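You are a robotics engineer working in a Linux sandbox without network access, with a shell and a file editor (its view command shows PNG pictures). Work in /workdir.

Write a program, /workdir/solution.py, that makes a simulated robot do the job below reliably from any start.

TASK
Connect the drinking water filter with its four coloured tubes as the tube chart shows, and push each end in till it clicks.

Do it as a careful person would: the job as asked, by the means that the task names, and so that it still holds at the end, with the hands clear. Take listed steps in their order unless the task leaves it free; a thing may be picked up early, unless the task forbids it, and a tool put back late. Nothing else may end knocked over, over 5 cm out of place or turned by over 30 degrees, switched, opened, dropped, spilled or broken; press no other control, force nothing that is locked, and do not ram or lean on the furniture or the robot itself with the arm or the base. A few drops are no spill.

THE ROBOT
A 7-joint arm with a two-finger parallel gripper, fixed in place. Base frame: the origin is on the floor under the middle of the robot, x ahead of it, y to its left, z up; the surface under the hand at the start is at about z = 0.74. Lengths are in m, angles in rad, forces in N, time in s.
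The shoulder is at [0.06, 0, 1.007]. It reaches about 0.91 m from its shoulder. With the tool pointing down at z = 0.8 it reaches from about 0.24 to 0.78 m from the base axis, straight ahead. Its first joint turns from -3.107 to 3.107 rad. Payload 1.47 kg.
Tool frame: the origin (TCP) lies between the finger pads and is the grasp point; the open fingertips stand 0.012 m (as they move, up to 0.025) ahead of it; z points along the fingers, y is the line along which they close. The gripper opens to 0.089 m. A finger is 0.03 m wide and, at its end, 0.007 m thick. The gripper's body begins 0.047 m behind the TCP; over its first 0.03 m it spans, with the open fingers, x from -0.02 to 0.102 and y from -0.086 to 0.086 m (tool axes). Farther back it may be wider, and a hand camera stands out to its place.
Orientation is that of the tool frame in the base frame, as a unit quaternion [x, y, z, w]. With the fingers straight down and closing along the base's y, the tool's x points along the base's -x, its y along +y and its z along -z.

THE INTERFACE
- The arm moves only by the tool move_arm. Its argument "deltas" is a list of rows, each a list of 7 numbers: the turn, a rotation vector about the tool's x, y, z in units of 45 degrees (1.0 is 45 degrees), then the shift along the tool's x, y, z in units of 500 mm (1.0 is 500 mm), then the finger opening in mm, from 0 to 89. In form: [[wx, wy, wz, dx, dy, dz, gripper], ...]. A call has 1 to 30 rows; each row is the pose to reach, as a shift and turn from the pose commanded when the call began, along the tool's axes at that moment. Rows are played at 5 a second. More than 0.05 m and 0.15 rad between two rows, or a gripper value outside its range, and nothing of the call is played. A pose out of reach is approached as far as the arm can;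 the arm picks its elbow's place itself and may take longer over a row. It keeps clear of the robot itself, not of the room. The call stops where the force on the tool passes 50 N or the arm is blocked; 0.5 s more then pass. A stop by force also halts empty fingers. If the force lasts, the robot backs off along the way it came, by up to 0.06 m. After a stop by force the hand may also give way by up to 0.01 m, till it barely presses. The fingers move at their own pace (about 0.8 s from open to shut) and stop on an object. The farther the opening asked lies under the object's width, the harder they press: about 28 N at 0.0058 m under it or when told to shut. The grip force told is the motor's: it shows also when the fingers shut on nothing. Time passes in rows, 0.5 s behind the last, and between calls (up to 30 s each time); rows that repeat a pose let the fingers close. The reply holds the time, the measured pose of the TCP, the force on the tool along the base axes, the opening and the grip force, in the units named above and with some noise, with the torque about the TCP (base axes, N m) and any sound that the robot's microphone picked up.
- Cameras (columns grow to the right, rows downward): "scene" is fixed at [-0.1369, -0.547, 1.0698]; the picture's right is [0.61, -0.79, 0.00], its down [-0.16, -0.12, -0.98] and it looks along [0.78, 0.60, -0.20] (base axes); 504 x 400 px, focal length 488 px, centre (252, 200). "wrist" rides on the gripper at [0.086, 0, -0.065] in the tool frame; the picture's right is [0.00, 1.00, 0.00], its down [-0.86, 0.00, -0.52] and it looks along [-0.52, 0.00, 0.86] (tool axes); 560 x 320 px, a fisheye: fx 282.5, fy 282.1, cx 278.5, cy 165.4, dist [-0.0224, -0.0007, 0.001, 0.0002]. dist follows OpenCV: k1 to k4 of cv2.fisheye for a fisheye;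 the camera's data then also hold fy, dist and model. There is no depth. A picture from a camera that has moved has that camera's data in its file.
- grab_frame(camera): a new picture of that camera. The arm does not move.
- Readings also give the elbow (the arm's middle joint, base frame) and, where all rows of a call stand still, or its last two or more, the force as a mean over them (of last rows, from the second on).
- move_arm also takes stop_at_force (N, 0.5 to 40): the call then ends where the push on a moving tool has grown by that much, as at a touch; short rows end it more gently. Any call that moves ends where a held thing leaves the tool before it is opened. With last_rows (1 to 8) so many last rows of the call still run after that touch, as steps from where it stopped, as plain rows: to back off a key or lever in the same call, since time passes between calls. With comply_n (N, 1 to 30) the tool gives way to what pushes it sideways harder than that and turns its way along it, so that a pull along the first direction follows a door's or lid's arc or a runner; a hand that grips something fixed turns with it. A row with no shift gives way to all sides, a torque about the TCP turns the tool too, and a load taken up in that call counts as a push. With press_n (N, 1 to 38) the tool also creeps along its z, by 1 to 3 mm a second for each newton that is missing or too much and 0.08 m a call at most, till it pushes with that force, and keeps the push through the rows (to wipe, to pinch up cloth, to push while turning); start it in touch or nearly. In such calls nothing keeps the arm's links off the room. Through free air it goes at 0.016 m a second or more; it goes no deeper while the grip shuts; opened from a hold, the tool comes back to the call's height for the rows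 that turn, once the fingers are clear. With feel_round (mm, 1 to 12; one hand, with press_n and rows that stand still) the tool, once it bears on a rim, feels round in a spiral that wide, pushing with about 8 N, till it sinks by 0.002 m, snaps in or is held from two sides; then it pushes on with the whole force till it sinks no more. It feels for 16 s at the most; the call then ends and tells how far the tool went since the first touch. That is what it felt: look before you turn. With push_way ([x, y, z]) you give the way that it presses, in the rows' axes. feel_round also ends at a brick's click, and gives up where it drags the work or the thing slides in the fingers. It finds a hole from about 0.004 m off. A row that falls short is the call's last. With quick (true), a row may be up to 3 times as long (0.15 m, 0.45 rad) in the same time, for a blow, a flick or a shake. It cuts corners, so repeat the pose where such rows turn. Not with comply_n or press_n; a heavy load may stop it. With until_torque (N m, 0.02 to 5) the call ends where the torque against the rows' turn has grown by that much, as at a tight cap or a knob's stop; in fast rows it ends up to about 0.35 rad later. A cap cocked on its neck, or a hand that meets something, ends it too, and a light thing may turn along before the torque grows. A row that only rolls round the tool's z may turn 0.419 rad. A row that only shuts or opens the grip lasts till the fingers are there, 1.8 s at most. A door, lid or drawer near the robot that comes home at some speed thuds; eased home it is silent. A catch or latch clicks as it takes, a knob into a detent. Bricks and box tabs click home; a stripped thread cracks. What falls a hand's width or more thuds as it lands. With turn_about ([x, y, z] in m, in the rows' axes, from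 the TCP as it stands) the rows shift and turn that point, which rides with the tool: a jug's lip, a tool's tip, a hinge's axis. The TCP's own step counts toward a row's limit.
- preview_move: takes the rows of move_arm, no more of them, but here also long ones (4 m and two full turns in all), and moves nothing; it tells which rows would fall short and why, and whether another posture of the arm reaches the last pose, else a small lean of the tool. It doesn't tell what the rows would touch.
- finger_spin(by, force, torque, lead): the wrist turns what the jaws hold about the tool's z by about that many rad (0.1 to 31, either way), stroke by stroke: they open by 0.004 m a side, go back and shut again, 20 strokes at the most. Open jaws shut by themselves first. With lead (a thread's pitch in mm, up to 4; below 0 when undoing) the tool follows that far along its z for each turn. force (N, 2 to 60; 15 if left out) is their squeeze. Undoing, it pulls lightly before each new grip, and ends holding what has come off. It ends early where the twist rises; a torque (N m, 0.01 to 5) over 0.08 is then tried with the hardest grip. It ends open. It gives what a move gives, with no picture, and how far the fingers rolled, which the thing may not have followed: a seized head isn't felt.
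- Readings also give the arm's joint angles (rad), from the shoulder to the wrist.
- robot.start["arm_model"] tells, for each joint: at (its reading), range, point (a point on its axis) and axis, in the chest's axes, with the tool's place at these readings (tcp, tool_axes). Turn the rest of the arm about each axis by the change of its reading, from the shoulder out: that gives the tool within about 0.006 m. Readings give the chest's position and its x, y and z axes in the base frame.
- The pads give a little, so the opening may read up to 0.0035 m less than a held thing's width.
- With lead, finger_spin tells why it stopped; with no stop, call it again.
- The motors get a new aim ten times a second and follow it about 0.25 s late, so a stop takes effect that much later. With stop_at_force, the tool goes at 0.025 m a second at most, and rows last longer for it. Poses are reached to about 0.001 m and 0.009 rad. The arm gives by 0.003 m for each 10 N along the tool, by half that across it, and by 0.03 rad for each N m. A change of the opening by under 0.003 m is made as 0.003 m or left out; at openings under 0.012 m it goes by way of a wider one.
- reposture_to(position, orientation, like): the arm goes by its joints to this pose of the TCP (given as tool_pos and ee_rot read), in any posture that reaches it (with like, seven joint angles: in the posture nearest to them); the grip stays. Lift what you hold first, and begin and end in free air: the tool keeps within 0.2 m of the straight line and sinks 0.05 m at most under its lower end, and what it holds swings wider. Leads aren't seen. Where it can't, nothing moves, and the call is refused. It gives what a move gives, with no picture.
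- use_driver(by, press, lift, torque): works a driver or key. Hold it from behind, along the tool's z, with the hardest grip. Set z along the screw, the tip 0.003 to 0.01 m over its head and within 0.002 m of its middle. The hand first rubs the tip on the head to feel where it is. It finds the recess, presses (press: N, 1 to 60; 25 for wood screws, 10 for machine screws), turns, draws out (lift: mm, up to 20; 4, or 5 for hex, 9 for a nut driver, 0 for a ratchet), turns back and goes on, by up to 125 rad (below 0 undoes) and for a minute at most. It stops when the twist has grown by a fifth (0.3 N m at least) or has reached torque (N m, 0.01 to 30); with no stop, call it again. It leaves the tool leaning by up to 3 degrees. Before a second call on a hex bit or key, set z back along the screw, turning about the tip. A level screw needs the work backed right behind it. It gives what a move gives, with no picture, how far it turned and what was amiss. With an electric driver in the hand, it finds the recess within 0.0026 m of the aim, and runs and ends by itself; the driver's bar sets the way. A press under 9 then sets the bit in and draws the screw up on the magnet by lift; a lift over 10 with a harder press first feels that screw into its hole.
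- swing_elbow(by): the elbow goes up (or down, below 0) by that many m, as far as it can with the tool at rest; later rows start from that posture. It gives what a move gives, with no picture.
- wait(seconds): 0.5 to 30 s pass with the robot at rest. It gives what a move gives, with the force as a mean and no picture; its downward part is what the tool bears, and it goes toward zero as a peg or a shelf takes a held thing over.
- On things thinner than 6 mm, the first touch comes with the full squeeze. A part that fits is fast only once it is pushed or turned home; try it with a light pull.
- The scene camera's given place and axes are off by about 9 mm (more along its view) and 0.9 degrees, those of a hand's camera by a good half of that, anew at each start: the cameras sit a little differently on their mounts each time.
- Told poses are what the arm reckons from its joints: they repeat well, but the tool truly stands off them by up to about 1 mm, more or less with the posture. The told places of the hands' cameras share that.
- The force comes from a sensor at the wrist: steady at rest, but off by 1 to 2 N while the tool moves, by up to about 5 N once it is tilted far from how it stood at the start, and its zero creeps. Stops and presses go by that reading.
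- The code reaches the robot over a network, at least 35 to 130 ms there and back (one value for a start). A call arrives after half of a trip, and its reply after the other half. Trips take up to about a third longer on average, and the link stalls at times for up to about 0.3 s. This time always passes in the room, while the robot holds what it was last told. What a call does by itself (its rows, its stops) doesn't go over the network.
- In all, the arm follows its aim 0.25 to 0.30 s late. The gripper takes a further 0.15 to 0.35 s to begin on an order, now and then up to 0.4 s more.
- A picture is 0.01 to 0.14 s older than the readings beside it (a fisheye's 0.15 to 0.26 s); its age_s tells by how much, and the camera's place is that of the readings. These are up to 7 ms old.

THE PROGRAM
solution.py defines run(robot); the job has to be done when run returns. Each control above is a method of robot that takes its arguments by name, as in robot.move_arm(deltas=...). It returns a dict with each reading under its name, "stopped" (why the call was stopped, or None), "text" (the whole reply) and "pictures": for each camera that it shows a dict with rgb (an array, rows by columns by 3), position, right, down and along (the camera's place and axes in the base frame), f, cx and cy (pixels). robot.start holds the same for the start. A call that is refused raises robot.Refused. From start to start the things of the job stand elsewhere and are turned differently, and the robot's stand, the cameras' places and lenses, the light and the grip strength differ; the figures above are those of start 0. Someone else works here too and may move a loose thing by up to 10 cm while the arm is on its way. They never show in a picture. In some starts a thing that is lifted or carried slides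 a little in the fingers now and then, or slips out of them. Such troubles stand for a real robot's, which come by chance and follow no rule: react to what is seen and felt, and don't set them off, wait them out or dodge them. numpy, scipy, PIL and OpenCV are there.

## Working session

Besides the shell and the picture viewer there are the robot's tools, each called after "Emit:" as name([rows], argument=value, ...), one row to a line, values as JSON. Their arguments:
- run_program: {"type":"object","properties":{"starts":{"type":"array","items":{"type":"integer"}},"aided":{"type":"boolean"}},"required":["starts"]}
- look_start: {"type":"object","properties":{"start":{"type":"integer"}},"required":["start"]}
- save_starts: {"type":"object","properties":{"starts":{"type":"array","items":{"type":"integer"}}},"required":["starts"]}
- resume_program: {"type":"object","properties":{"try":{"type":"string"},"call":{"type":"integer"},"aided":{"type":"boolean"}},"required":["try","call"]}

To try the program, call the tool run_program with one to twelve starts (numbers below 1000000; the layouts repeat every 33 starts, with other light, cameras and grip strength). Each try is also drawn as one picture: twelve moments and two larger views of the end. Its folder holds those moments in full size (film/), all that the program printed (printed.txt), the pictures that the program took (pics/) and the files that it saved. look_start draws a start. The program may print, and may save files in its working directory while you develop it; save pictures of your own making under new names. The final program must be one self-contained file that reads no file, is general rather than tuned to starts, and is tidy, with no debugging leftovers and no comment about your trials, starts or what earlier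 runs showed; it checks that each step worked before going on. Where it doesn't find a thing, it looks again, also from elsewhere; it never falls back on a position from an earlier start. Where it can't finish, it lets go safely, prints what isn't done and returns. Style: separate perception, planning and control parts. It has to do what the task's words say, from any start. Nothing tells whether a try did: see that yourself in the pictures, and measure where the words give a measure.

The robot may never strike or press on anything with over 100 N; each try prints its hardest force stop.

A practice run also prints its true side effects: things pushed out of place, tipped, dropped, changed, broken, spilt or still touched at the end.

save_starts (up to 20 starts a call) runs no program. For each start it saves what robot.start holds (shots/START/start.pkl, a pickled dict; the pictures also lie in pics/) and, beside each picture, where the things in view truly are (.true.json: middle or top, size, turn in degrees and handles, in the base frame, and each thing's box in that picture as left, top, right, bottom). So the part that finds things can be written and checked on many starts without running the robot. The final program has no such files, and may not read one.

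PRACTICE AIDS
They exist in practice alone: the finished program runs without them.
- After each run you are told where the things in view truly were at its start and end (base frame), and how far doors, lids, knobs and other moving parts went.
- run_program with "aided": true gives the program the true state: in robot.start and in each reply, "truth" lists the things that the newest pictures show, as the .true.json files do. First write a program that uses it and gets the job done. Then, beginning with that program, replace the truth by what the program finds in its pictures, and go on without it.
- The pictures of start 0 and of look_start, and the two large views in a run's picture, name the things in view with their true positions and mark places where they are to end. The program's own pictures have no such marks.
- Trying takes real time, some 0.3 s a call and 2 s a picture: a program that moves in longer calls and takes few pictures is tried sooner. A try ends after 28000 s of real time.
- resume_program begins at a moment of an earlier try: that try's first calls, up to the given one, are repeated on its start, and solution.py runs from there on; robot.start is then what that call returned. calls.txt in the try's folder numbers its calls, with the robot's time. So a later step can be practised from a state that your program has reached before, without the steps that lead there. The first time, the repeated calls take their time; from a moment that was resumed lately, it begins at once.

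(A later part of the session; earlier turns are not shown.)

```bash
cd /workdir && cat src/a_head.py src/g_geom.py src/h_room.py
```

```text
"""Connects a drinking water filter with its four coloured tubes, as the tube chart shows.

The hand camera is calibrated on the filter's ports. For each tube, one end is picked up and pushed into its port
till it clicks; then the free end is found, swung over to the other port and pushed in too. After any trouble the
robot looks again and goes on from what it finds. At last it inspects all eight plugs.
"""
import contextlib
import functools
import itertools
from collections import namedtuple

import cv2
import numpy as np
from scipy.optimize import least_squares
from scipy.sparse.csgraph import connected_components, dijkstra
from scipy.spatial import cKDTree
from scipy.spatial.distance import cdist
from scipy.spatial.transform import Rotation

UP = np.array([0.0, 0.0, 1.0])
TABLE_Z = 0.74

# The tube chart. When one end is plugged in, the other comes to rest `aside` of it and up to `drop` lower,
# with the bend between them `reach` away and `rise` higher. A long tube's free end reaches the table,
# so it is set down `splay` farther out, clear of the filter.
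Tube = namedtuple("Tube", "colour ports length aside drop reach rise splay")
TUBES = (Tube("yellow", ("SEDIMENT OUT", "CARBON IN"), 0.38, 0.07, 0.15, 0.135, 0.15, 0.09),
         Tube("green", ("CARBON OUT", "POLISH IN"), 0.38, 0.07, 0.15, 0.135, 0.15, 0.09),
         Tube("red", ("SUPPLY", "SEDIMENT IN"), 0.28, 0.034, 0.021, 0.065, 0.145, 0.0),
         Tube("blue", ("POLISH OUT", "TAP"), 0.28, 0.034, 0.021, 0.065, 0.145, 0.0))

PORTS = {
    "SUPPLY": (-0.072, 0.185), "POLISH IN": (-0.072, 0.125), "CARBON IN": (0.0, 0.125),
    "SEDIMENT IN": (0.072, 0.125), "POLISH OUT": (-0.072, -0.125), "CARBON OUT": (0.0, -0.125),
    "SEDIMENT OUT": (0.072, -0.125), "TAP": (0.072, -0.185),
}
PORT_HEIGHT, BOARD_HEIGHT = 0.0763, 0.012
SLEEVE_LENGTH, SLEEVE_RADIUS, STEM_LENGTH = 0.025, 0.008, 0.016
# Front, back (along the axis, from the sleeve's front), radius, and whether it is coloured.
END_PARTS = ((STEM_LENGTH, 0.0, 0.0033, 0), (0.0, -SLEEVE_LENGTH, SLEEVE_RADIUS, 1),
             (-SLEEVE_LENGTH, -0.0285, 0.0055, 0), (-0.0285, -0.0325, 0.0043, 0), (-0.0325, -0.1, 0.0032, 1))
LYING_HEIGHT, TUBE_RADIUS, ARCH_SWAY = 0.0074, 0.0035, 0.3
MIN_MATCH = 0.66
OPENING, APPROACH = 0.031, 0.04
PADS, FINGERS = 18, 28
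CARRY_Z, STATION_Z, SWING_HEIGHT, HOVER_PITCH = 1.05, 1.09, 0.07, -0.38
# Views for calibrating the hand camera: place along the filter, distance, azimuth and tilt in degrees.
SURVEY = ((0.14, 0.2, 140, 35), (0.14, 0.17, 60, 5), (0.0, 0.21, 0, 5), (-0.14, 0.17, -60, 5), (-0.14, 0.2, -140, 35))
SCAN = ((0.52, 0.38), (0.35, 0.25), (0.55, 0.12), (0.32, 0.0), (0.55, -0.12), (0.35, -0.25), (0.52, -0.38))
STRETCH = (0.16, 0.632)
SLEEVE_WIDTHS, TUBE_WIDTHS = (0.0125, 0.0195), (0.002, 0.009)
HOME_HEIGHT, TUBE_DRAG = 0.0032, 0.8
ROUNDS, ATTEMPTS, TOUCHES = 3, 6, 24
RIM_SPOTS = np.array([(0.0, 0.0055), (0.007, 0.005), (-0.007, 0.005)])
MAX_TWIST = np.radians(165)
SHOULDER = np.array([0.06, 0.0, 1.007])
CAMERA_AT = np.array([0.086, 0.0, -0.065])
CAMERA_PITCH = np.radians(31.2)


def unit(v):
    v = np.asarray(v, float)
    return v / (np.linalg.norm(v, axis=-1, keepdims=True) + 1e-12)


def wrap(angle):
    return (angle + np.pi) % (2 * np.pi) - np.pi


def heading(azimuth):
    return np.array([np.cos(azimuth), np.sin(azimuth), 0.0])


def azimuth_of(vector):
    return np.arctan2(vector[1], vector[0])


def turn(vector):
    return Rotation.from_rotvec(vector).as_matrix()


def hand_frame(azimuth, pitch=0.0, roll=0.0):
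    """Tool axes with the camera towards `azimuth`; a positive pitch raises the camera."""
    (ca, cp, cr), (sa, sp, sr) = np.cos([azimuth, pitch, roll]), np.sin([azimuth, pitch, roll])
    return np.array([[ca, -sa, 0], [sa, ca, 0], [0, 0, 1]]) @ [[cp, sp * sr, sp * cr], [0, -cr, sr], [sp, -cp * sr, -cp * cr]]


def hand_angles(frame):
    azimuth, pitch, roll = Rotation.from_matrix(frame).as_euler("ZYX")
    return np.array([azimuth, -pitch, wrap(roll - np.pi)])



def hand_balls(opening):
    """The hand as balls (x, y, z, radius) in the tool frame; the pads come first, then the links."""
    pads = [(x, side * (opening / 2 + 0.0035), z, 0.0035)
            for side in (-1, 1) for x in (-0.0115, 0.0, 0.0115) for z in (0.0215, 0.012, 0.002)]
    links = [(x, side * (opening / 2 + y), z, radius) for side in (-1, 1) for x, y, z, radius in (
        (-0.008, 0.007, -0.009, 0.008), (0.008, 0.007, -0.009, 0.008), (0.0, 0.011, -0.025, 0.016),
        (0.0, 0.02, -0.042, 0.016), (0.0, 0.036, -0.058, 0.017))]
    throat = [(0.0, 0.0, -0.036, 0.016)]
    body = [(0.0, y, z, radius) for y in (-0.018, 0.018) for z, radius in ((-0.08, 0.032), (-0.115, 0.039))]
    wrist = [(0.0, 0.0, z, 0.05) for z in (-0.16, -0.205, -0.25)]
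    camera = [(0.095, 0.0, -0.08, 0.024), (0.072, 0.0, -0.1, 0.013), (0.052, 0.0, -0.117, 0.013)]
    return np.array(pads + links + throat + body + wrist + camera)


# --------------------------------------------------------------------------------------------------------------
# Planning: poses and holds, the room round the hand, grasps and paths
# --------------------------------------------------------------------------------------------------------------

class Pose:
    """A place of the TCP with the hand's azimuth (not wrapped, as the wrist has stops), pitch and roll."""

    def __init__(self, position, angles):
        self.position, self.angles = np.array(position, float), np.array([*angles, 0.0][:3], float)
        self.frame = hand_frame(*self.angles)

    @staticmethod
    def holding(point, target, angles):
        """The pose that puts a point of the tool frame on a target."""
        pose = Pose(target, angles)
        pose.position -= pose.frame @ point
        return pose

    def at(self, points):
        return self.position + np.asarray(points) @ self.frame.T

    def shifted(self, shift):
        return Pose(self.position + shift, self.angles)

    def turned(self, vector, about):
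        angles = hand_angles(turn(vector) @ self.frame)
        angles[0] = self.angles[0] + wrap(angles[0] - self.angles[0])
        return Pose(about + turn(vector) @ (self.position - about), angles)

    def backed(self, distance):
        return self.shifted(-distance * self.frame[:, 2])

    def levelled(self, most):
        return Pose(self.position, [self.angles[0], *np.clip(self.angles[1:], -most, most)])

    def distance(self, other):
        return np.linalg.norm(self.position - other.position) + 0.1 * np.linalg.norm(self.angles - other.angles)

    def towards(self, goal, step=0.04, turn_step=0.12):
        """Evenly spaced poses on the way to a goal."""
        shift, swing = goal.position - self.position, goal.angles - self.angles
        count = int(max(1, np.ceil(np.linalg.norm(shift) / step), np.ceil(np.abs(swing).sum() / turn_step)))
        return [Pose(self.position + shift * k / count, self.angles + swing * k / count) for k in range(1, count + 1)]

    def bearing(self):
        return azimuth_of(self.position - SHOULDER)

    def stretch(self):
        """How far the wrist is from the shoulder."""
        back = SHOULDER - self.at([0.0, 0.0, -0.247])
        along = back @ self.frame[:, 2]
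        return np.hypot(along, np.sqrt(max(back @ back - along ** 2, 0)) - 0.076)

    def strain(self):
        """0 for a pose that is easily reached, up to 1 at the arm's limits, infinite beyond."""
        stretch, twist = self.stretch(), abs(self.angles[0] - self.bearing())
        if not STRETCH[0] <= stretch <= STRETCH[1] or twist > MAX_TWIST + 0.02:
            return np.inf
        return max(0.0, (stretch - 0.58) / 0.05, (0.24 - stretch) / 0.08, (twist - 2.6) / 0.5)

    def unwound(self, near=None):
        """The same pose with its azimuth within the wrist's stops, on the side of the azimuth `near`."""
        near = self.bearing() if near is None else near
        azimuth = np.clip(near + wrap(self.angles[0] - near), self.bearing() - MAX_TWIST, self.bearing() + MAX_TWIST)
        return Pose(self.position, [azimuth, *self.angles[1:]])

    def in_reach(self):
        """The nearest pose towards or away from the shoulder that the arm reaches."""
        pose = self
        for _ in range(6):
            excess = pose.stretch() - np.clip(pose.stretch(), *STRETCH)
            if excess:
                pose = pose.shifted(-1.1 * excess * heading(pose.bearing()))
        return pose


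def viewpoint(target, distance, azimuth, tilt):
    """The pose from which the hand camera sees a target above the fingers, looking `tilt` off the vertical."""
    sight = CAMERA_PITCH - 0.14
    return Pose.holding(CAMERA_AT + distance * np.array([-np.sin(sight), 0.0, np.cos(sight)]), target, [azimuth, sight - tilt])


class Hold:
    """How an end sits in the fingers: its shoulder and axis in the tool frame."""

    def __init__(self, shoulder, lean):
        self.shoulder, self.lean = np.array(shoulder, float), lean
        self.axis = np.array([np.sin(lean), 0.0, np.cos(lean)])
        self.back = np.array([np.cos(lean), 0.0, -np.sin(lean)])

    @staticmethod
    def planned(lean, depth):
        """The fingers' corners reach `depth` past the axis and stay clear of the port when the end is home."""
        hold = Hold([-0.015, 0.0, 0.025], lean)
        hold.shoulder += depth * hold.back + (min((depth + 0.0066) * np.tan(lean), 0.03 * np.sin(lean)) + 0.003) * hold.axis
        return hold

    @staticmethod
    def centred(lean, depth):
        """The middle of the sleeve lies at the middle of the fingertips, whose corners reach `depth` past it."""
        hold = Hold([0.0, 0.0, 0.025], lean)
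        hold.shoulder += (depth - 0.015 * abs(np.cos(lean))) * hold.back + SLEEVE_LENGTH / 2 * hold.axis
        return hold

    @staticmethod
    def pressing(lean):
        """The "shoulder" is the place of the fingertips that bears on a sleeve's back."""
        return Hold([0.011, 0.0, 0.025], max(lean, 0.5))

    @staticmethod
    def taken(pose, end):
        """The hold after the fingers have centred an end at this pose."""
        middle, axis = (end.middle - pose.position) @ pose.frame * [1, 0, 1], unit(end.axis @ pose.frame * [1, 0, 1])
        return Hold(middle + axis * SLEEVE_LENGTH / 2, np.arctan2(axis[0], axis[2]))

    def on(self, end, side, near=None):
        """The pose that holds an end so, with the hand towards `side` of it."""
        back = unit(side - end.axis * (side @ end.axis))
        frame = (np.outer(end.axis, self.axis) + np.outer(back, self.back)
                 + np.outer(np.cross(end.axis, back), np.cross(self.axis, self.back)))
        angles = Pose(end.shoulder - frame @ self.shoulder, hand_angles(frame)).unwound(near).angles
        return Pose.holding(self.shoulder - self.axis * SLEEVE_LENGTH / 2, end.middle, angles)

    def upright(self, shoulder, azimuth):
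        """The pose that holds the end stem down."""
        return Pose.holding(self.shoulder, shoulder, [azimuth, -self.lean])

    def end(self, pose):
        return End(pose.at(self.shoulder), pose.frame @ self.axis)



def holds(kind, leans, depths):
    """Holds with their costs, from the costs of leans (in degrees) and of depths."""
    return [(kind(np.radians(lean), depth), leans[lean] + depths[depth]) for lean in leans for depth in depths]


EASY_HOLD = Hold.planned(0.65, 0.011)
FIRST_HOLDS = holds(Hold.planned, {32: 0.3, 39: 0.0, 45: 0.2, 53: 1.2}, {0.0064: 0.4, 0.011: 0.0})
SECOND_HOLDS = holds(Hold.planned, {25: 0.8, 32: 0.0, 39: 0.1, 45: 0.4, 52: 1.2, 60: 2.0, 68: 2.8}, {0.0064: 0.9, 0.012: 0.0})
MOVING_HOLDS = holds(Hold.centred, {45: 0.6, 65: 0.0, 85: 0.0, 105: 0.3}, {0.0052: 0.4, 0.011: 0.0})
LEG_HOLDS = holds(Hold.centred, {45: 0.0, 62: 0.0, 90: 0.0}, {0.014: 0.0, 0.008: 0.6, 0.0035: 1.5})
PIECE_HOLDS = holds(Hold.centred, {70: 0.5, 90: 0.0}, {0.0052: 0.0})

def arch(first, second, length):
    """Points along a tube of this length that runs between two ends."""
    a, b = (end.shoulder - 0.033 * end.axis for end in (first, second))
    t = np.linspace(0, 1, 40)[:, None]
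    for reach in np.arange(0.02, 0.3, 0.01):
        points = (1 - t) ** 3 * a + 3 * (1 - t) * t * ((1 - t) * (a - reach * first.axis) + t * (b - reach * second.axis)) + t ** 3 * b
        if np.linalg.norm(np.diff(points, axis=0), axis=1).sum() > length:
            break
    return points


def hanging_tube(tube, plug, end):
    """Points that cover where a half-connected tube is likely to be: two legs up to a bend that leans outwards."""
    out, t = heading(azimuth_of(end.middle - plug.middle)), np.linspace(0, 1, 24)[:, None]
    bends = [plug.shoulder + tube.reach * (out + lean * np.cross(UP, out)) + tube.rise * (1 - abs(lean)) * UP for lean in (-0.2, 0, 0.2)]
    legs = [(leg.shoulder - 0.033 * leg.axis, -0.18 * tube.length * leg.axis) for leg in (plug, end)]
    return np.concatenate([(1 - t * t) * foot + 2 * t * (1 - t) * way + t * t * bend for foot, way in legs for bend in bends])


Hanging = namedtuple("Hanging", "end course")


class Room:
    """What the hand has to keep off: solid things, and the tubes, which give way."""

    def __init__(self, filter_, ends=(), tubes=(), arches=()):
        self.filter, self.ends, self.tube_points, self.arches = filter_, list(ends), list(tubes), list(arches)
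        self.sleeves = np.array([end.shoulder - d * end.axis for end in ends for d in (0.003, 0.013, 0.023)]).reshape(-1, 3)
        self.tubes = cKDTree(np.concatenate([np.zeros((1, 3)), *tubes]))

    def adding(self, ends=(), tubes=()):
        return Room(self.filter, self.ends + list(ends), self.tube_points + list(tubes), self.arches)

    def floor(self, point):
        """The height of the board or the table under a point."""
        x, y, _ = np.abs(self.filter.to_local(point))
        return self.filter.table_z + (BOARD_HEIGHT if x < 0.112 and y < 0.215 else 0.0)

    def solid(self, points):
        """Distance from the table, the filter, the sleeves and the chart."""
        x, y, z = np.moveaxis(self.filter.to_local(points), -1, 0)
        row, mirrored, side = x - np.clip(np.rint(x / 0.072), -1, 1) * 0.072, x * np.sign(y) + 0.072, np.abs(y)

        def outside(*gaps):
            return np.sqrt(sum(np.maximum(gap, 0) ** 2 for gap in gaps))

        parts = [z, outside(np.abs(x) - 0.112, side - 0.215, z - BOARD_HEIGHT),
                 outside(np.hypot(row, z - 0.045) - 0.027, side - 0.108),
                 outside(np.hypot(row, side - 0.125) - 0.0105, z - PORT_HEIGHT),
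                 outside(np.hypot(mirrored, side - 0.185) - 0.0105, z - PORT_HEIGHT),
                 outside(np.abs(mirrored) - 0.014, np.abs(side - 0.192) - 0.021, z - 0.042),
                 outside(0.94 * (0.135 - x) + 0.34 * z, side - 0.3, z - 0.28)]
        parts += [np.linalg.norm(points - sleeve, axis=-1) - 0.009 for sleeve in self.sleeves]
        return np.min(parts, axis=0)

    def soft(self, points):
        """Distance from the tubes; a finished arch counts as thicker the higher it is, as it may lean to a side."""
        distances = [self.tubes.query(points, distance_upper_bound=0.1)[0]]
        for course in self.arches:
            gaps = cdist(points.reshape(-1, 3), course) - ARCH_SWAY * (course[:, 2] - course[0, 2])
            distances.append(gaps.min(1).reshape(points.shape[:-1]))
        return np.min(distances, axis=0) - TUBE_RADIUS

    def gaps(self, poses):
        """For each pose and each ball of the hand: the gap to the solid things, and to the tubes."""
        balls = hand_balls(OPENING)
        centres = np.array([pose.at(balls[:, :3]) for pose in poses])
        return self.solid(centres) - balls[:, 3], self.soft(centres) - balls[:, 3]

    def tightness(self, poses, pad_gap=0.002):
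        """For each pose: 0 with room all round the hand, more where it is tight, infinite where it collides."""
        solid, soft = self.gaps(poses)
        pads, rest = solid[:, :PADS].min(1), solid[:, PADS:].min(1)
        cost = (2 * np.clip(1 - rest / 0.015, 0, 1) ** 2 + np.clip(1 - soft.min(1) / 0.012, 0, 3.5) ** 2
                + 4 * np.clip(-soft[:, :PADS].min(1) / 0.002, 0, 1))
        return np.where((pads < pad_gap) | (rest < 0.003), np.inf, cost + 0.7 * np.clip(1 - (pads - pad_gap) / 0.006, 0, 1))



class Scene:
    """What is known of the filter and the tubes."""

    def __init__(self, filter_):
        self.filter, self.plugged, self.proud = filter_, set(), set()
        self.places = {tube: [] for tube in TUBES}
        self.lying = {tube: np.zeros((0, 3)) for tube in TUBES}
        self.hanging = {}

    def plugs(self, tube):
        return [End(self.filter.port(port), -UP) for port in tube.ports if port in self.plugged]

    def record(self, port, height):
        """Keep how high a sleeve stands in a port: home, proud of it, or not there at all."""
        self.plugged = self.plugged | {port} if np.isfinite(height) else self.plugged - {port}
        self.proud = self.proud | {port} if HOME_HEIGHT < height < np.inf else self.proud - {port}

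    def move_filter(self, filter_):
        def motion(points):
            return filter_.to_base(self.filter.to_local(points))

        self.hanging = {tube: Hanging(end.moved(motion), motion(course)) for tube, (end, course) in self.hanging.items()}
        self.filter = filter_

    def move_hanging(self, tube, angle, shift=0.0):
        """Keep that a half-connected tube has been turned about its plug, and its free end shifted."""
        (plug,), (end, course) = self.plugs(tube), self.hanging[tube]

        def motion(points):
            nearness = np.clip(1 - np.linalg.norm(points - end.middle, axis=-1, keepdims=True) / 0.2, 0, 1)
            return plug.shoulder + (points - plug.shoulder) @ turn(UP * angle).T + nearness * shift

        self.hanging[tube] = Hanging(End(motion(end.shoulder), turn(UP * angle) @ end.axis), motion(course))

    def crowding(self, tube, top):
        """For each of AZIMUTHS: how much a plugged tube leads towards a hand at its port."""
        return 3 * np.maximum(np.cos(AZIMUTHS - azimuth_of(self.course(tube).mean(0) - top)), 0)

    def course(self, tube):
        """Points along a tube."""
        plugs = self.plugs(tube)
        if len(plugs) == 2:
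            return arch(*plugs, tube.length)
        return self.hanging[tube].course if plugs else self.lying[tube]

    def room(self, without=None):
        tubes = [tube for tube in TUBES if tube is not without]
        ends = [plug for tube in TUBES for plug in self.plugs(tube)]
        ends += [self.hanging[tube].end for tube in tubes if len(self.plugs(tube)) == 1]
        return Room(self.filter, ends, [self.course(tube) for tube in tubes if len(self.plugs(tube)) < 2],
                    [self.course(tube) for tube in tubes if len(self.plugs(tube)) == 2])

    def free(self, points):
        """Whether a loose end or tube can be at these points."""
        x, y, z = points.T
        inside = (x > 0.15) & (x < 0.95) & (np.abs(y) < 0.6) & (z > self.filter.table_z) & (z < 1.03)
        plugs = [End(self.filter.port(port) + UP * height, -UP) for port in self.plugged for height in (0.0, 0.008)]
        inside[inside] = Room(self.filter, plugs).solid(points[inside]) > 0.003
        return inside

    def note(self, views):
        """Keep what some views show of the tubes that lie on the table."""
        for tube in TUBES:
            if not self.plugs(tube):
                old = self.lying[tube]
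                unseen = np.isnan([view.values(view.clear, old) for view in views]).sum(0) > len(views) - 2
                seen = lying_tube(views, tube.colour, self.filter.table_z + 0.005, self.free)
                self.lying[tube] = np.concatenate([old[unseen], seen])
```

```bash
cd /workdir && cat src/i_plan.py
```

```text
Grasp = namedtuple("Grasp", "cost end hold side pose approach")
Swing = namedtuple("Swing", "cost grasp around azimuth wide", defaults=[0.0])
AZIMUTHS = np.radians(np.arange(-225, 226, 7.5))


def through(start, *goals):
    """Evenly spaced poses, all in reach, from a start through some goals."""
    poses = [pose.in_reach() for a, b in zip((start,) + goals, goals) if a.distance(b) > 1e-6 for pose in a.towards(b)]
    return poses[:-1] + [goals[-1]]


def plan_route(start, goal, room):
    """Poses that lead to a goal. Near tubes the hand only goes along its fingers or up and down, so as not to hook one.

    It stands about upright for wide turns, as the wrist may flip over otherwise.
    """
    most = 0.25 if abs(goal.angles[0] - start.angles[0]) > 0.6 else np.pi
    solid, soft = room.gaps([start, goal])
    solid_margin, soft_margin = np.minimum(solid.min(0) - 0.001, 0.03), np.minimum(soft.min(0) - 0.001, 0.035)
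    best_cost, best = np.inf, None
    for height, leave, arrive in itertools.product((0.0, 0.88, 0.96, 1.03, STATION_Z), (0.0, 0.07), (0.0, 0.07)):
        near = start.backed(leave), goal.backed(arrive)
        raised = [pose.shifted(UP * max(height - pose.position[2], 0)).levelled(most) for pose in near]
        path = through(start, near[0], *raised, near[1], goal)
        if len(path) < best_cost:
            solid, soft = room.gaps(path)
            crossing = room.gaps([raised[0].in_reach()] + through(*raised))[1].min()
            cost = (len(path) + 5000 * max((solid_margin - solid).max(), 0)
                    + 1500 * (max((soft_margin - soft).max(), 0) + max(0.03 - crossing, 0)))
            best_cost, best = min((best_cost, best), (cost, path), key=lambda option: option[0])
    return best


def plan_views(target, start, room, tilt, avoid=()):
    """Two poses that see a target from different ways, `tilt` off the vertical if they can."""
    poses = [viewpoint(target, distance, azimuth, t) for azimuth in AZIMUTHS[::2]
             for t in np.radians([-10, 5, 20, 35, 50, 62]) for distance in (0.19, 0.23, 0.28, 0.33)]
    poses = [pose for pose in poses if pose.strain() < 0.9]
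    if len(poses) < 2:
        return []
    offsets = np.array([pose.at(CAMERA_AT) - target for pose in poses])
    sights = unit(offsets)
    lines = target + sights[:, None] * np.linspace(0.02, 0.19, 20)[:, None]
    solid, soft = (gaps.min(1) for gaps in room.gaps(poses))
    cost = (3 * np.clip(1 - room.solid(lines).min(1) / 0.012, 0, 1) + 6 * np.clip(1 - soft / 0.045, 0, 2)
            + np.where((solid < 0.02) | (soft < 0.015), np.inf, 0) + 2 * (np.arccos(sights[:, 2]) - tilt) ** 2
            + 8 * np.linalg.norm(offsets, axis=1) + 0.5 * np.array([pose.strain() for pose in poses]))
    for sight in avoid:
        cost += 2 * np.clip((sights @ sight - 0.85) / 0.15, 0, 1)
    angles = np.array([pose.angles for pose in poses])
    parallax = np.arccos(np.clip(sights @ sights.T, -1, 1))
    total = (cost + 0.15 * np.abs(angles - start.angles).sum(1))[:, None] + cost + 6 * np.clip(0.75 - parallax, 0, 1)
    total += 0.3 * np.abs(angles[:, None] - angles).sum(-1)
    first, second = np.unravel_index(total.argmin(), total.shape)
    return [poses[first], poses[second]] if np.isfinite(total.min()) else []


def loop_views(target, start, room):
    """Three poses, far off and far apart, that show all of a half-connected tube."""
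    poses = [viewpoint(target, distance, azimuth, tilt) for azimuth in AZIMUTHS[::3]
             for distance, tilt in ((0.35, 0.05), (0.35, 0.35), (0.35, 0.65), (0.41, 0.65))]
    poses = [pose for pose, solid, soft in zip(poses, *room.gaps(poses)) if pose.strain() < 0.9 and min(solid.min(), soft.min()) > 0.04]
    triples = np.array(list(itertools.combinations(range(len(poses)), 3)), int).reshape(-1, 3)
    if not len(triples):
        return []
    a, b, c = unit([pose.at(CAMERA_AT) - target for pose in poses])[triples.T]
    first, _, last = np.array([pose.angles[0] for pose in poses])[triples.T]
    travel = last - first + np.minimum(np.abs(first - start.angles[0]), np.abs(last - start.angles[0]))
    best = triples[np.argmax(np.minimum(np.linalg.norm(np.cross(b - a, c - a), axis=1), 0.55) - 0.03 * travel)]
    poses = [poses[i] for i in best]
    return poses if abs(poses[0].angles[0] - start.angles[0]) < abs(poses[2].angles[0] - start.angles[0]) else poses[::-1]


def side_entry(goal, room):
    """Where the hand would touch a tube as it comes down to a goal: a pose from which it nudges the tube aside instead, or None."""
    def clearance(pose):
        return min(room.gaps([pose.backed(distance) for distance in np.arange(0.0, 0.2, 0.012)])[1].min(), 0.006)

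    def usable(entry):
        return np.isfinite(entry.strain()) and room.gaps([entry] + entry.towards(goal, 0.012)[:-1])[0].min() > 0.005

    best = goal
    for ways in ((0, 180), (30, -30, 150, -150), (60, -60, 120, -120)):
        if clearance(best) < 0.002:
            entries = [goal.shifted(offset * heading(azimuth_of(goal.frame[:, 1]) + way) + rise * UP)
                       for rise in (0.0, 0.03) for offset in (0.025, 0.045, 0.065) for way in np.radians(ways)]
            best = max([best, *filter(usable, entries)], key=clearance)
    return None if best is goal else best


def grasps_of(end, room, choices, failed=(), steps=36):
    """All ways to take an end that the hand has room and reach for, the best first; those like a failed pose last."""
    top = unit(np.cross(np.cross(end.axis, UP + [1e-4, 0, 0]), end.axis))
    sides = [turn(end.axis * angle) @ top for angle in np.arange(steps) * 2 * np.pi / steps]
    options = []
    for (hold, cost), side in itertools.product(choices, sides):
        if (hold.axis[2] * end.axis + hold.back[2] * side)[2] > -0.45:
            continue
        pose = hold.on(end, side)
        approach = unit(UP * (1 - abs(end.axis[2])) - pose.frame[:, 2] * abs(end.axis[2]))
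        cost += abs(pose.angles[2]) + max(pose.strain(), pose.shifted(approach * APPROACH).strain())
        cost += sum(3 * np.exp(-np.sum((other.frame - pose.frame) ** 2) / 0.3) for other in failed
                    if np.linalg.norm(other.position - pose.position) < 0.03)
        if np.isfinite(cost):
            options.append(Grasp(cost, end, hold, side, pose, approach))
    if not options:
        return []
    poses = [option.pose.shifted(option.approach * d) for option in options for d in (0.0, 0.018, APPROACH)]
    tight = room.tightness(poses).reshape(-1, 3).max(1)
    return sorted((option._replace(cost=option.cost + t) for option, t in zip(options, tight) if np.isfinite(t)),
                  key=lambda option: option.cost)


def insertion_costs(hold, top, room):
    """For each of AZIMUTHS: how hard it is to push a held end into the port at `top` from there and to leave."""
    poses = [hold.upright(top, azimuth) for azimuth in AZIMUTHS]
    away = [pose.backed(0.06) for pose in poses]
    strain = [max(pose.strain(), other.strain(), pose.shifted(UP * 0.04).strain()) for pose, other in zip(poses, away)]
    return strain + np.maximum(room.tightness(poses, -0.004), room.tightness(away))


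def swings(grasp, plug, top, costs):
    """Ways to bring a second end over to a port, round either side of the plug.

    The tube has to lead away from the hand all the way, or it winds round it, and should twist little.
    """
    def winding(angle):
        return np.clip((np.abs(angle - np.pi) - 1.6) / 0.5, 0, None) ** 2

    begin = azimuth_of(grasp.end.middle - plug.middle)
    short_way = wrap(azimuth_of(top - plug.shoulder) - begin)
    hand_turn = AZIMUTHS - grasp.pose.angles[0]
    lead = (begin + np.pi - grasp.pose.angles[0]) % (2 * np.pi)
    for around in (short_way, short_way - np.sign(short_way) * 2 * np.pi):
        total = (grasp.cost + costs + winding(lead) + winding(lead + around - hand_turn)
                 + 0.1 * (2 * around - hand_turn) ** 2 + 0.15 * np.abs(hand_turn) + 0.2 * abs(around))
        yield Swing(total.min(), grasp, around, AZIMUTHS[total.argmin()])


def plan_second(hanging, plug, top, room, failed=(), rough=False, known=None):
    """The best grasp of a half-connected tube's free end with its swing over to a port, or None."""
    known = {} if known is None else known
    choices, steps, tries = (SECOND_HOLDS[3:6:2], 18, 8) if rough else (SECOND_HOLDS, 36, 40)
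    options = []
    for grasp in grasps_of(hanging.end, room.adding(tubes=[hanging.course]), choices, failed, steps):
        key = tuple(grasp.hold.shoulder)
        if key not in known:
            known[key] = insertion_costs(grasp.hold, top, room)
        options += [swing for swing in swings(grasp, plug, top, known[key]) if np.isfinite(swing.cost)]
    folded = not rough and hanging.end.axis[2] > -0.8 and np.linalg.norm(top - plug.shoulder) > 0.2
    best = None
    for swing in sorted(options, key=lambda swing: swing.cost)[:tries]:
        if best and swing.cost >= best.cost:
            break
        for wide, extra in ((0.19, 0.0), (0.16, 0.5), (0.0, 2.5)) if folded else ((0.0, 0.0),):
            cost = swing.cost + extra + swing_cost(swing._replace(wide=wide), plug, top, room)
            if not best or cost < best.cost:
                best = swing._replace(cost=cost, wide=wide)
    return best


def swing_cost(swing, plug, top, room):
    """How much a swing brushes other tubes; a wide one, which begins low, may also meet the filter or strain the arm."""
    hold, start = swing.grasp.hold, swing.grasp.pose
    path = through(start, *swing_path(hold, start, plug, top, swing))[2:]
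    solid, soft = room.gaps(path)
    cost = np.clip(1 - soft.min(1) / 0.008, 0, 3).sum()
    if swing.wide:
        ends = np.array([pose.at([hold.shoulder + hold.axis * along for along in (-0.02, 0.0, STEM_LENGTH)]) for pose in path])
        cost += 1000 * max(0.012 - min(solid.min(), room.solid(ends).min() - 0.005), 0) + min(max(pose.strain() for pose in path), 1)
    return cost


def good_enough(tube, swing, changes):
    """Whether to go for a second end as it hangs. A long tube tends to spring back when it is rearranged."""
    swing_limit, grasp_limit = (14, 18) if tube.splay else (6, 6)
    return max(swing.cost - swing.grasp.cost - swing_limit, swing.grasp.cost - grasp_limit) < 5 * changes


def swing_path(hold, start, plug, top, swing):
    """Poses that take a second end round its plug and over a port, keeping the tube off the hand.

    A wide swing first draws a folded tube out, as it would coil if its end were raised next to the plug.
    """
    around, azimuth = swing.around, swing.azimuth
    begin = hold.end(start).middle - plug.shoulder
    radius, span = max(np.linalg.norm(begin[:2]), 0.055, swing.wide), np.linalg.norm(top - plug.shoulder)
    arc = np.sign(around) * max(abs(around) - 0.8 * np.arccos(min(radius / span, 1)), 0)
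    points = [radius * heading(azimuth_of(begin) + angle) for angle in np.linspace(0, arc, 2 + int(abs(arc) / 0.2))]
    points = np.concatenate([points, np.linspace(points[-1], top - plug.shoulder, 13)[1:]])
    progress = np.cumsum([0, *np.linalg.norm(np.diff(points, axis=0), axis=1)])
    turned = np.unwrap(np.arctan2(points[:, 1], points[:, 0]))
    turned -= turned[0]
    azimuths = start.angles[0] + turned + (azimuth - start.angles[0] - turned[-1]) * progress / progress[-1]
    azimuths = np.clip(azimuths, *sorted((start.angles[0], azimuth)))
    low = hold.end(start).shoulder[2] + 0.03 - top[2] - SWING_HEIGHT
    parts = np.clip(progress / 0.15, 0, 1) if swing.wide else np.ones(len(points))
    poses = [start.shifted(UP * 0.02)]
    for point, angle, part in zip(plug.shoulder + points[:-1] + UP * SWING_HEIGHT, azimuths, parts):
        beyond = max(np.cos(angle - azimuth_of(point - SHOULDER)), 0)
        tilts = part * np.array([-hold.lean + beyond * (hold.lean + 0.1), 0.0]) + (1 - part) * start.angles[1:]
        poses.append(Pose.holding(hold.shoulder, point + UP * low * (1 - part), [angle, *tilts]).in_reach())
    return poses + [Pose.holding(hold.shoulder, top + UP * SWING_HEIGHT, [azimuth, HOVER_PITCH])]


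def expected_hanging(tube, top, azimuth, room):
    """How a tube comes to rest when one end is plugged in and the other hangs towards an azimuth.

    A free end that is set down beyond the board stays at the board's edge.
    """
    for aside in tube.aside + tube.splay * np.linspace(0, 0.8, 15):
        shoulder = top + aside * heading(azimuth) - UP * tube.drop
        if room.floor(shoulder - 0.01 * heading(azimuth)) == room.filter.table_z:
            break
    shoulder[2] = max(shoulder[2], room.floor(shoulder) + STEM_LENGTH)
    end = End(shoulder, -UP + (6 * (aside - tube.aside) - 0.2) * heading(azimuth))
    return Hanging(end, hanging_tube(tube, End(top, -UP), end))


def hanging_azimuth(tube, hand_azimuth, side):
    """A free end hangs on the tool's +y or -y side, a little away from the hand."""
    return hand_azimuth - side * np.radians(115 if tube.splay else 103)


def landing_pose(tube, hold, top, azimuth, side):
    """The pose beside a port from which a first end goes over to it, drawing the free end along the table."""
    return hold.upright(top + tube.splay * heading(hanging_azimuth(tube, azimuth, side)) + UP * 0.03, azimuth)


class FirstPlanner:
    """Chooses the port and the hand's azimuth for a tube's first end, so that its second end is easy to fetch."""

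    def __init__(self, tube, room):
        self.tube, self.room, self.later = tube, room, {}
        self.ways = np.radians(np.arange(0, 360, 15))
        for port, other in (tube.ports, tube.ports[::-1]):
            plug, known = End(room.filter.port(port), -UP), {}
            costs = np.array([self._rate(plug, way, room.filter.port(other), known) for way in self.ways])
            self.later[port] = 0.5 * costs + 0.25 * (np.roll(costs, 1) + np.roll(costs, -1))

    def _rate(self, plug, way, top, known):
        hanging = expected_hanging(self.tube, plug.shoulder, way, self.room)
        spread = np.linalg.norm((hanging.end.shoulder - plug.shoulder)[:2]) - self.tube.aside
        lane = hanging.end.middle + np.linspace(-0.6 * spread - 0.08 * self.tube.splay, 0.35 * self.tube.splay, 8)[:, None] * heading(way)
        gap = self.room.solid(np.concatenate([lane + UP * 0.012, lane + UP * 0.04])).min() - SLEEVE_RADIUS
        if gap < 0.004 or self.room.solid(hanging.course[hanging.course[:, 2] > plug.shoulder[2] + 0.06]).min() < 0.002:
            return 30.0
        plan = plan_second(hanging, plug, top, self.room.adding([plug]), rough=True, known=known)
        return 20.0 if plan is None else min(plan.cost, 20.0) + 2 * max(1 - gap / 0.02, 0) + 25 * spread

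    def second_cost(self, port, way):
        """How hard the second end is to fetch when the tube hangs this way from a port."""
        return np.interp(way, self.ways, self.later[port], period=2 * np.pi)

    def best(self, hold, side):
        """(cost, port, azimuth) for a held end whose tube hangs to this side."""
        plans = []
        for port in self.tube.ports:
            top = self.room.filter.port(port)
            landings = [landing_pose(self.tube, hold, top, azimuth, side) for azimuth in AZIMUTHS]
            costs = (np.maximum(insertion_costs(hold, top, self.room), self.room.tightness(landings) + [pose.strain() for pose in landings])
                     + self.second_cost(port, hanging_azimuth(self.tube, AZIMUTHS, side)))
            plans.append((costs.min(), port, AZIMUTHS[costs.argmin()]))
        return min(plans)


def plan_lay_down(tube, start, room, ways):
    """Where to lay a held tube in front of the filter, its stem pointing one of some ways along it: first and last shoulder."""
    plans = []
    for x, y, way in itertools.product((-0.295, -0.27, -0.245, -0.22), np.arange(-0.2, 0.21, 0.05), ways):
        first, last = room.filter.to_base([[x, y - way * 0.2, LYING_HEIGHT], [x, y, LYING_HEIGHT]])
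        gaps = np.minimum(room.soft(np.linspace(first, last, 11)), 0.08)
        strain = max(hold.on(End(last, last - first), UP).strain() for hold in (EASY_HOLD, Hold.centred(1.5, 0.011)))
        cost = (-100 * gaps[-4:].min() - 20 * gaps.min() + np.linalg.norm((first - start.position)[:2]) + 2 * abs(y)
                + (10 + 300 * tube.splay) * x + 4 * min(strain, 5))
        plans.append((cost, first, last))
    return min(plans, key=lambda plan: plan[0])[1:]


def trailing_side(grasp, ends, lying):
    """Whether the rest of a loose tube lies on the +y (1) or the -y (-1) side of the hand that takes one end."""
    others = [end.middle for end in ends if end is not grasp.end]
    rest = others[0] if others else lying.mean(0) if len(lying) else grasp.end.middle
    return 1 if (rest - grasp.end.middle) @ grasp.pose.frame[:, 1] >= 0 else -1


def plan_first(ends, lying, room, planner, failed):
    """The best grasp for plugging a loose tube in, as (cost, grasp, side the tube will hang on), or None."""
    plans, known = [], {}
    for end in ends:
        for grasp in grasps_of(end, room.adding([other for other in ends if other is not end]), FIRST_HOLDS, failed)[:40]:
            side = trailing_side(grasp, ends, lying)
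            key = (side, *grasp.hold.shoulder)
            if key not in known:
                known[key] = planner.best(grasp.hold, side)[0]
            plans.append((grasp.cost + known[key] + 5 * (1 - end.match), grasp, side))
    return min(plans, key=lambda plan: plan[0], default=None)


def plan_move(ends, lying, room, planner, failed):
    """The best grasp for just moving a tube, by the end that is better to plug in first, or None."""
    later = {side: min(planner.best(EASY_HOLD, side)[0], 12) for side in (1, -1)}
    grasps = [grasp for end in ends
              for grasp in grasps_of(end, room.adding([other for other in ends if other is not end]), MOVING_HOLDS, failed)[:1]]
    return min(grasps, default=None,
               key=lambda grasp: grasp.cost + 5 * (1 - grasp.end.match) + 0.4 * later[trailing_side(grasp, ends, lying)])


def plan_piece(points, room, failed):
    """The best grasp of a lying tube between its ends, rather far from its middle, or None."""
    level = np.column_stack([points[:, :2], np.full(len(points), room.filter.table_z + LYING_HEIGHT)])
    grasps = [grasp._replace(cost=grasp.cost + 30 * max(0.06 - np.linalg.norm(piece.middle - level.mean(0)), 0))
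              for piece in straight_pieces(level) for grasp in grasps_of(piece, room, PIECE_HOLDS, failed, 1)]
    return min(grasps, key=lambda grasp: grasp.cost, default=None)


def parting_spot(ends, lying, along):
    """Where a finger fits between two ends that lie side by side, and how far along them it then slides as it sweeps.

    That is between the stems if the tube's legs are crossed, or else between the legs.
    """
    middle, gap = (ends[0].middle + ends[1].middle) / 2, ends[0].middle - ends[1].middle
    if unit(gap) @ (ends[0].axis - ends[1].axis) > 0.2:
        return middle + 0.028 * along, -0.03
    offsets = np.mgrid[-0.07:0.001:0.005, -0.006:0.0061:0.001].reshape(2, -1).T
    spots = middle - 0.045 * along + offsets @ [along, np.cross(UP, along)]
    edges = spots[:, None] + np.linspace(-0.015, 0.015, 5)[:, None] * along
    clearance = cKDTree(np.concatenate([lying, [middle]])[:, :2]).query(edges[..., :2])[0].min(1)
    best = np.argmax(np.minimum(clearance, 0.008) - np.abs(offsets) @ [0.02, 0.2])
    return spots[best], -offsets[best, 0]


def plan_spread(ends, lying, room):
    """For ends that lie side by side: poses for a finger to sweep one of them aside, or None."""
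    if len(ends) < 2 or np.linalg.norm(ends[0].middle - ends[1].middle) > 0.037 or ends[0].axis @ ends[1].axis < 0.5:
        return None
    along = heading(azimuth_of(ends[0].axis + ends[1].axis))
    spot, slide = parting_spot(ends, lying, along)
    spot[2] = room.filter.table_z + 0.0015
    options = [(8.0, None)]
    for facing, aside in itertools.product((along, -along), (np.cross(UP, along), np.cross(along, UP))):
        angles = Pose(spot, [azimuth_of(facing), 0.0]).unwound().angles
        down = Pose.holding([0.0, 0.0, 0.025], spot + aside * (OPENING / 2 + 0.0035), angles)
        sweep = [down] + down.towards(down.shifted(slide * along + 0.06 * aside), 0.02)
        towards_edge = max(-0.27 - room.filter.to_local(sweep[-1].position)[0], 0)
        options.append((room.tightness(sweep, 0.0).max() + max(pose.strain() for pose in sweep) + 60 * towards_edge, sweep))
    return min(options, key=lambda option: option[0])[1]


def leg_grasps(hanging, plug, room, failed):
    """Grasps for moving a half-connected tube: by its free end, or else by the tube near it."""
    end, course = hanging
    grasps = grasps_of(end, room.adding(tubes=[course]), MOVING_HOLDS + SECOND_HOLDS, failed)[:12]
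    free_leg = distances_along(course, end.middle) < distances_along(course, plug.middle)
    for piece in straight_pieces(course[free_leg & (np.linalg.norm(course - end.middle, axis=1) < 0.11)]):
        rest = course[np.linalg.norm(course - piece.middle, axis=1) > 0.025]
        grasps += [grasp._replace(cost=grasp.cost + 4 + 25 * np.linalg.norm(piece.middle - end.middle))
                   for grasp in grasps_of(piece, room.adding([end], [rest]), LEG_HOLDS, failed, 18)[:6]]
    return grasps


def shift_path(start, plug, angle, shift):
    """Poses that lift what is held over the ports, take it round a plug and set it down `shift` farther."""
    poses = [start.turned(UP * angle * part, plug.shoulder).shifted(shift * [part, part, 0] + UP * 0.085) for part in (0.0, 0.5, 1.0)]
    return through(start, *[pose.in_reach() for pose in poses], poses[-1].shifted(UP * (shift[2] - 0.085)))


def plan_shift(hanging, plug, later, room, failed):
    """How to set a free end on the open table where it is easy to fetch, as (grasp, angle round the plug, shift), or None."""
    end, moves = hanging.end, []
    offset = (end.middle - plug.shoulder) * [1, 1, 0]
    sink = room.filter.table_z + 0.004 - min(end.shoulder[2] + STEM_LENGTH * end.axis[2], end.middle[2] - LYING_HEIGHT)
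    for radius, angle in itertools.product((0.11, 0.14, 0.17), np.radians(np.arange(-90, 91, 15))):
        way = azimuth_of(offset) + angle
        distance = np.linalg.norm(radius * heading(way) - offset)
        if distance > 0.03 and room.floor(plug.shoulder + (radius - 0.04) * heading(way)) == room.filter.table_z:
            moves.append((later(way) + 40 * distance, angle, (radius - np.linalg.norm(offset)) * heading(way) + UP * sink))
    options = [(grasp.cost + cost, grasp, angle, shift)
               for grasp in leg_grasps(hanging, plug, room, failed) for cost, angle, shift in moves]
    best_cost, best = 35.0, None
    for cost, grasp, angle, shift in sorted(options, key=lambda option: option[0])[:400]:
        if cost >= best_cost:
            break
        path = shift_path(grasp.pose, plug, angle, shift)
        solid, soft = room.gaps(path[2:-1])
        cost += max(pose.strain() for pose in path) + 2 * np.clip(1 - soft.min() / 0.008, 0, 3)
        if solid.min() > 0.005 and cost < best_cost:
            best_cost, best = cost, (grasp, angle, shift)
    print(" shift", round(best_cost, 1), best and (round(best[0].cost, 1), (best[0].end.middle - end.middle).round(3), np.degrees(best[0].pose.angles).round(), round(np.degrees(best[1])), best[2].round(3)))  #DBG
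    return best


def plan_swivel(hanging, plug, way, later, room):
    """How to turn a plug in its port for its tube to hang a better way: the hand's azimuths before and after, or None."""
    taking = insertion_costs(EASY_HOLD, plug.shoulder, room.adding([hanging.end], [hanging.course]))
    turning = insertion_costs(EASY_HOLD, plug.shoulder, room)
    plans = [(np.inf, None)]
    for sense in (1, -1):
        for steps in range(1, 17):
            angle = sense * steps * (AZIMUTHS[1] - AZIMUTHS[0])
            passing = plug.shoulder + turn(UP * angle) @ (hanging.end.middle - plug.shoulder)
            if room.solid(np.append(passing[:2], max(passing[2], room.filter.table_z + 0.03))) < 0.004:
                break
            for first in range(max(0, -sense * steps), len(AZIMUTHS) - max(0, sense * steps)):
                cost = taking[first] + turning[first + sense * np.arange(steps + 1)].max() + later(way + angle)
                plans.append((cost + 3 * np.exp(-(angle / 0.45) ** 2) + 0.3 * abs(angle), (AZIMUTHS[first], AZIMUTHS[first] + angle)))
    return min(plans, key=lambda plan: plan[0])[1]


def inspection_views(room, side):
    """Poses that show the plugs at one end of the filter, as close as the tubes allow."""
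    target, views = room.filter.to_base([0.0, side * 0.14, PORT_HEIGHT + 0.01]), []
    for azimuth in room.filter.pose[3] + side * np.radians([145, 115, 80]):
        poses = [viewpoint(target, distance, azimuth, tilt).in_reach() for distance in (0.25, 0.29, 0.33) for tilt in (0.85, 0.7)]
        views += [pose for pose, gaps in zip(poses, room.gaps(poses)[1]) if gaps.min() > 0.025][:1]
    return views


def drag_path(start, course, room):
    """Poses that draw a tube away from the chart, which it could pick up otherwise; none if it lies clear of it."""
    x, y, _ = room.filter.to_local(course).T
    under = x[np.abs(y) < 0.36].max(initial=0.0) - 0.115
    if under < 0:
        return []
    outwards = np.sign(room.filter.to_local(start.position)[1])
    paths = [through(start, start.shifted(UP * height), start.shifted(room.filter.axes @ [-length, outwards * aside * length, height]).in_reach())
             for length in [min(under + 0.06, 0.2)] for height in (0.04, 0.07, 0.1) for aside in (0.4, 0.0)]
    return next((path for path in paths if room.gaps(path[1:])[0].min() > 0.015), paths[-1])


def lift_path(hold, start, over, pitch):
    """Poses that raise a held end over a point, level the hand and bring it to a pitch."""
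    first = start.shifted(UP * 0.025).in_reach()
    last = Pose.holding(hold.shoulder, over, [start.angles[0], pitch]).in_reach().unwound(start.angles[0])
    return through(start, first, last)


def carry_path(hold, start, goal, filter_):
    """Poses that take a hanging tube from one place to another, round the front of the filter."""
    begin, end = (filter_.to_local(hold.end(pose).shoulder) for pose in (start, goal))
    corners = [begin, [end[0], end[1], begin[2]]]
    if begin[1] * end[1] < 0:
        corners[1:1] = [[min(x, -0.16), y, begin[2]] for x, y in ((begin[0], 0.12 * np.sign(begin[1])), (end[0], 0.12 * np.sign(end[1])))]
    corners = filter_.to_base(corners)
    progress = np.cumsum([0, *np.linalg.norm(np.diff(corners, axis=0), axis=1)]) + 1e-6
    poses = [Pose.holding(hold.shoulder, corner, start.angles + (goal.angles - start.angles) * part)
             for corner, part in zip(corners, progress / progress[-1])]
    return through(start, *[pose.unwound(pose.angles[0]) for pose in poses], goal)


def station_over(pose):
    """An easy pose high over another."""
    bearing = pose.bearing()
    place = SHOULDER + heading(bearing) * np.clip(np.linalg.norm((pose.position - SHOULDER)[:2]), 0.36, 0.46)
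    return Pose([place[0], place[1], STATION_Z], [pose.angles[0], 0.0]).unwound(pose.angles[0])


class HoleSearch:
    """Odds for where a port's hole is from the place aimed at. A held end shifts mainly along the hand, not across it."""

    def __init__(self):
        self.offsets = np.mgrid[-0.014:0.0141:0.0005, -0.005:0.0051:0.0005].reshape(2, -1).T
        self.odds = sum(weight * np.exp(-np.sum((self.offsets / spread) ** 2, axis=1) / 2)
                        for weight, spread in ((1.0, (0.0015, 0.0008)), (0.1, (0.006, 0.001)), (0.005, (0.006, 0.003))))
        self.catches = cdist(self.offsets, self.offsets) < 0.0014

    def best(self):
        return self.offsets[np.argmax(self.catches @ self.odds)]

    def missed(self, offset, depth):
        """Take in a touch that went `depth` past the rim: on the rim, in the hole's chamfer, or (infinite) beside the port."""
        distances = np.linalg.norm(self.offsets - offset, axis=1) * 1000
        if depth < 0.0007:
            self.odds *= np.interp(distances, (1.0, 2.8, 9.5, 12.5), (0.1, 1.0, 1.0, 0.02))
        elif np.isfinite(depth):
            self.odds *= np.interp(distances, (0.5, 1.3, 2.5, 3.7, 9.5, 11.0), (0.25, 1.0, 1.0, 0.02, 0.02, 0.2))
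        else:
            self.odds *= np.interp(distances, (8.0, 11.0), (0.01, 1.0))


def straight_push(aim, stem, force, moment, extra):
    """The next aim of a push on a stem: it yields to what would jam the stem, and presses down by `extra` more.

    The loaded arm bends up and outwards, which is made up for in advance.
    """
    out, reach = heading(aim.bearing()), np.linalg.norm((aim.position - SHOULDER)[:2])
    bending = 0.03 * np.cross(stem - aim.position, UP) - 0.0016 * reach * np.cross(UP, out)
    shift = 0.00045 * force * [1, 1, 0] - extra * (0.00026 * out + 0.00135 * reach * UP)
    tilt = 0.04 * np.sign(moment) * np.maximum(np.abs(moment) - 0.03, 0) * [1, 1, 0] - extra * bending
    return aim.turned(tilt, stem).shifted(shift)
```

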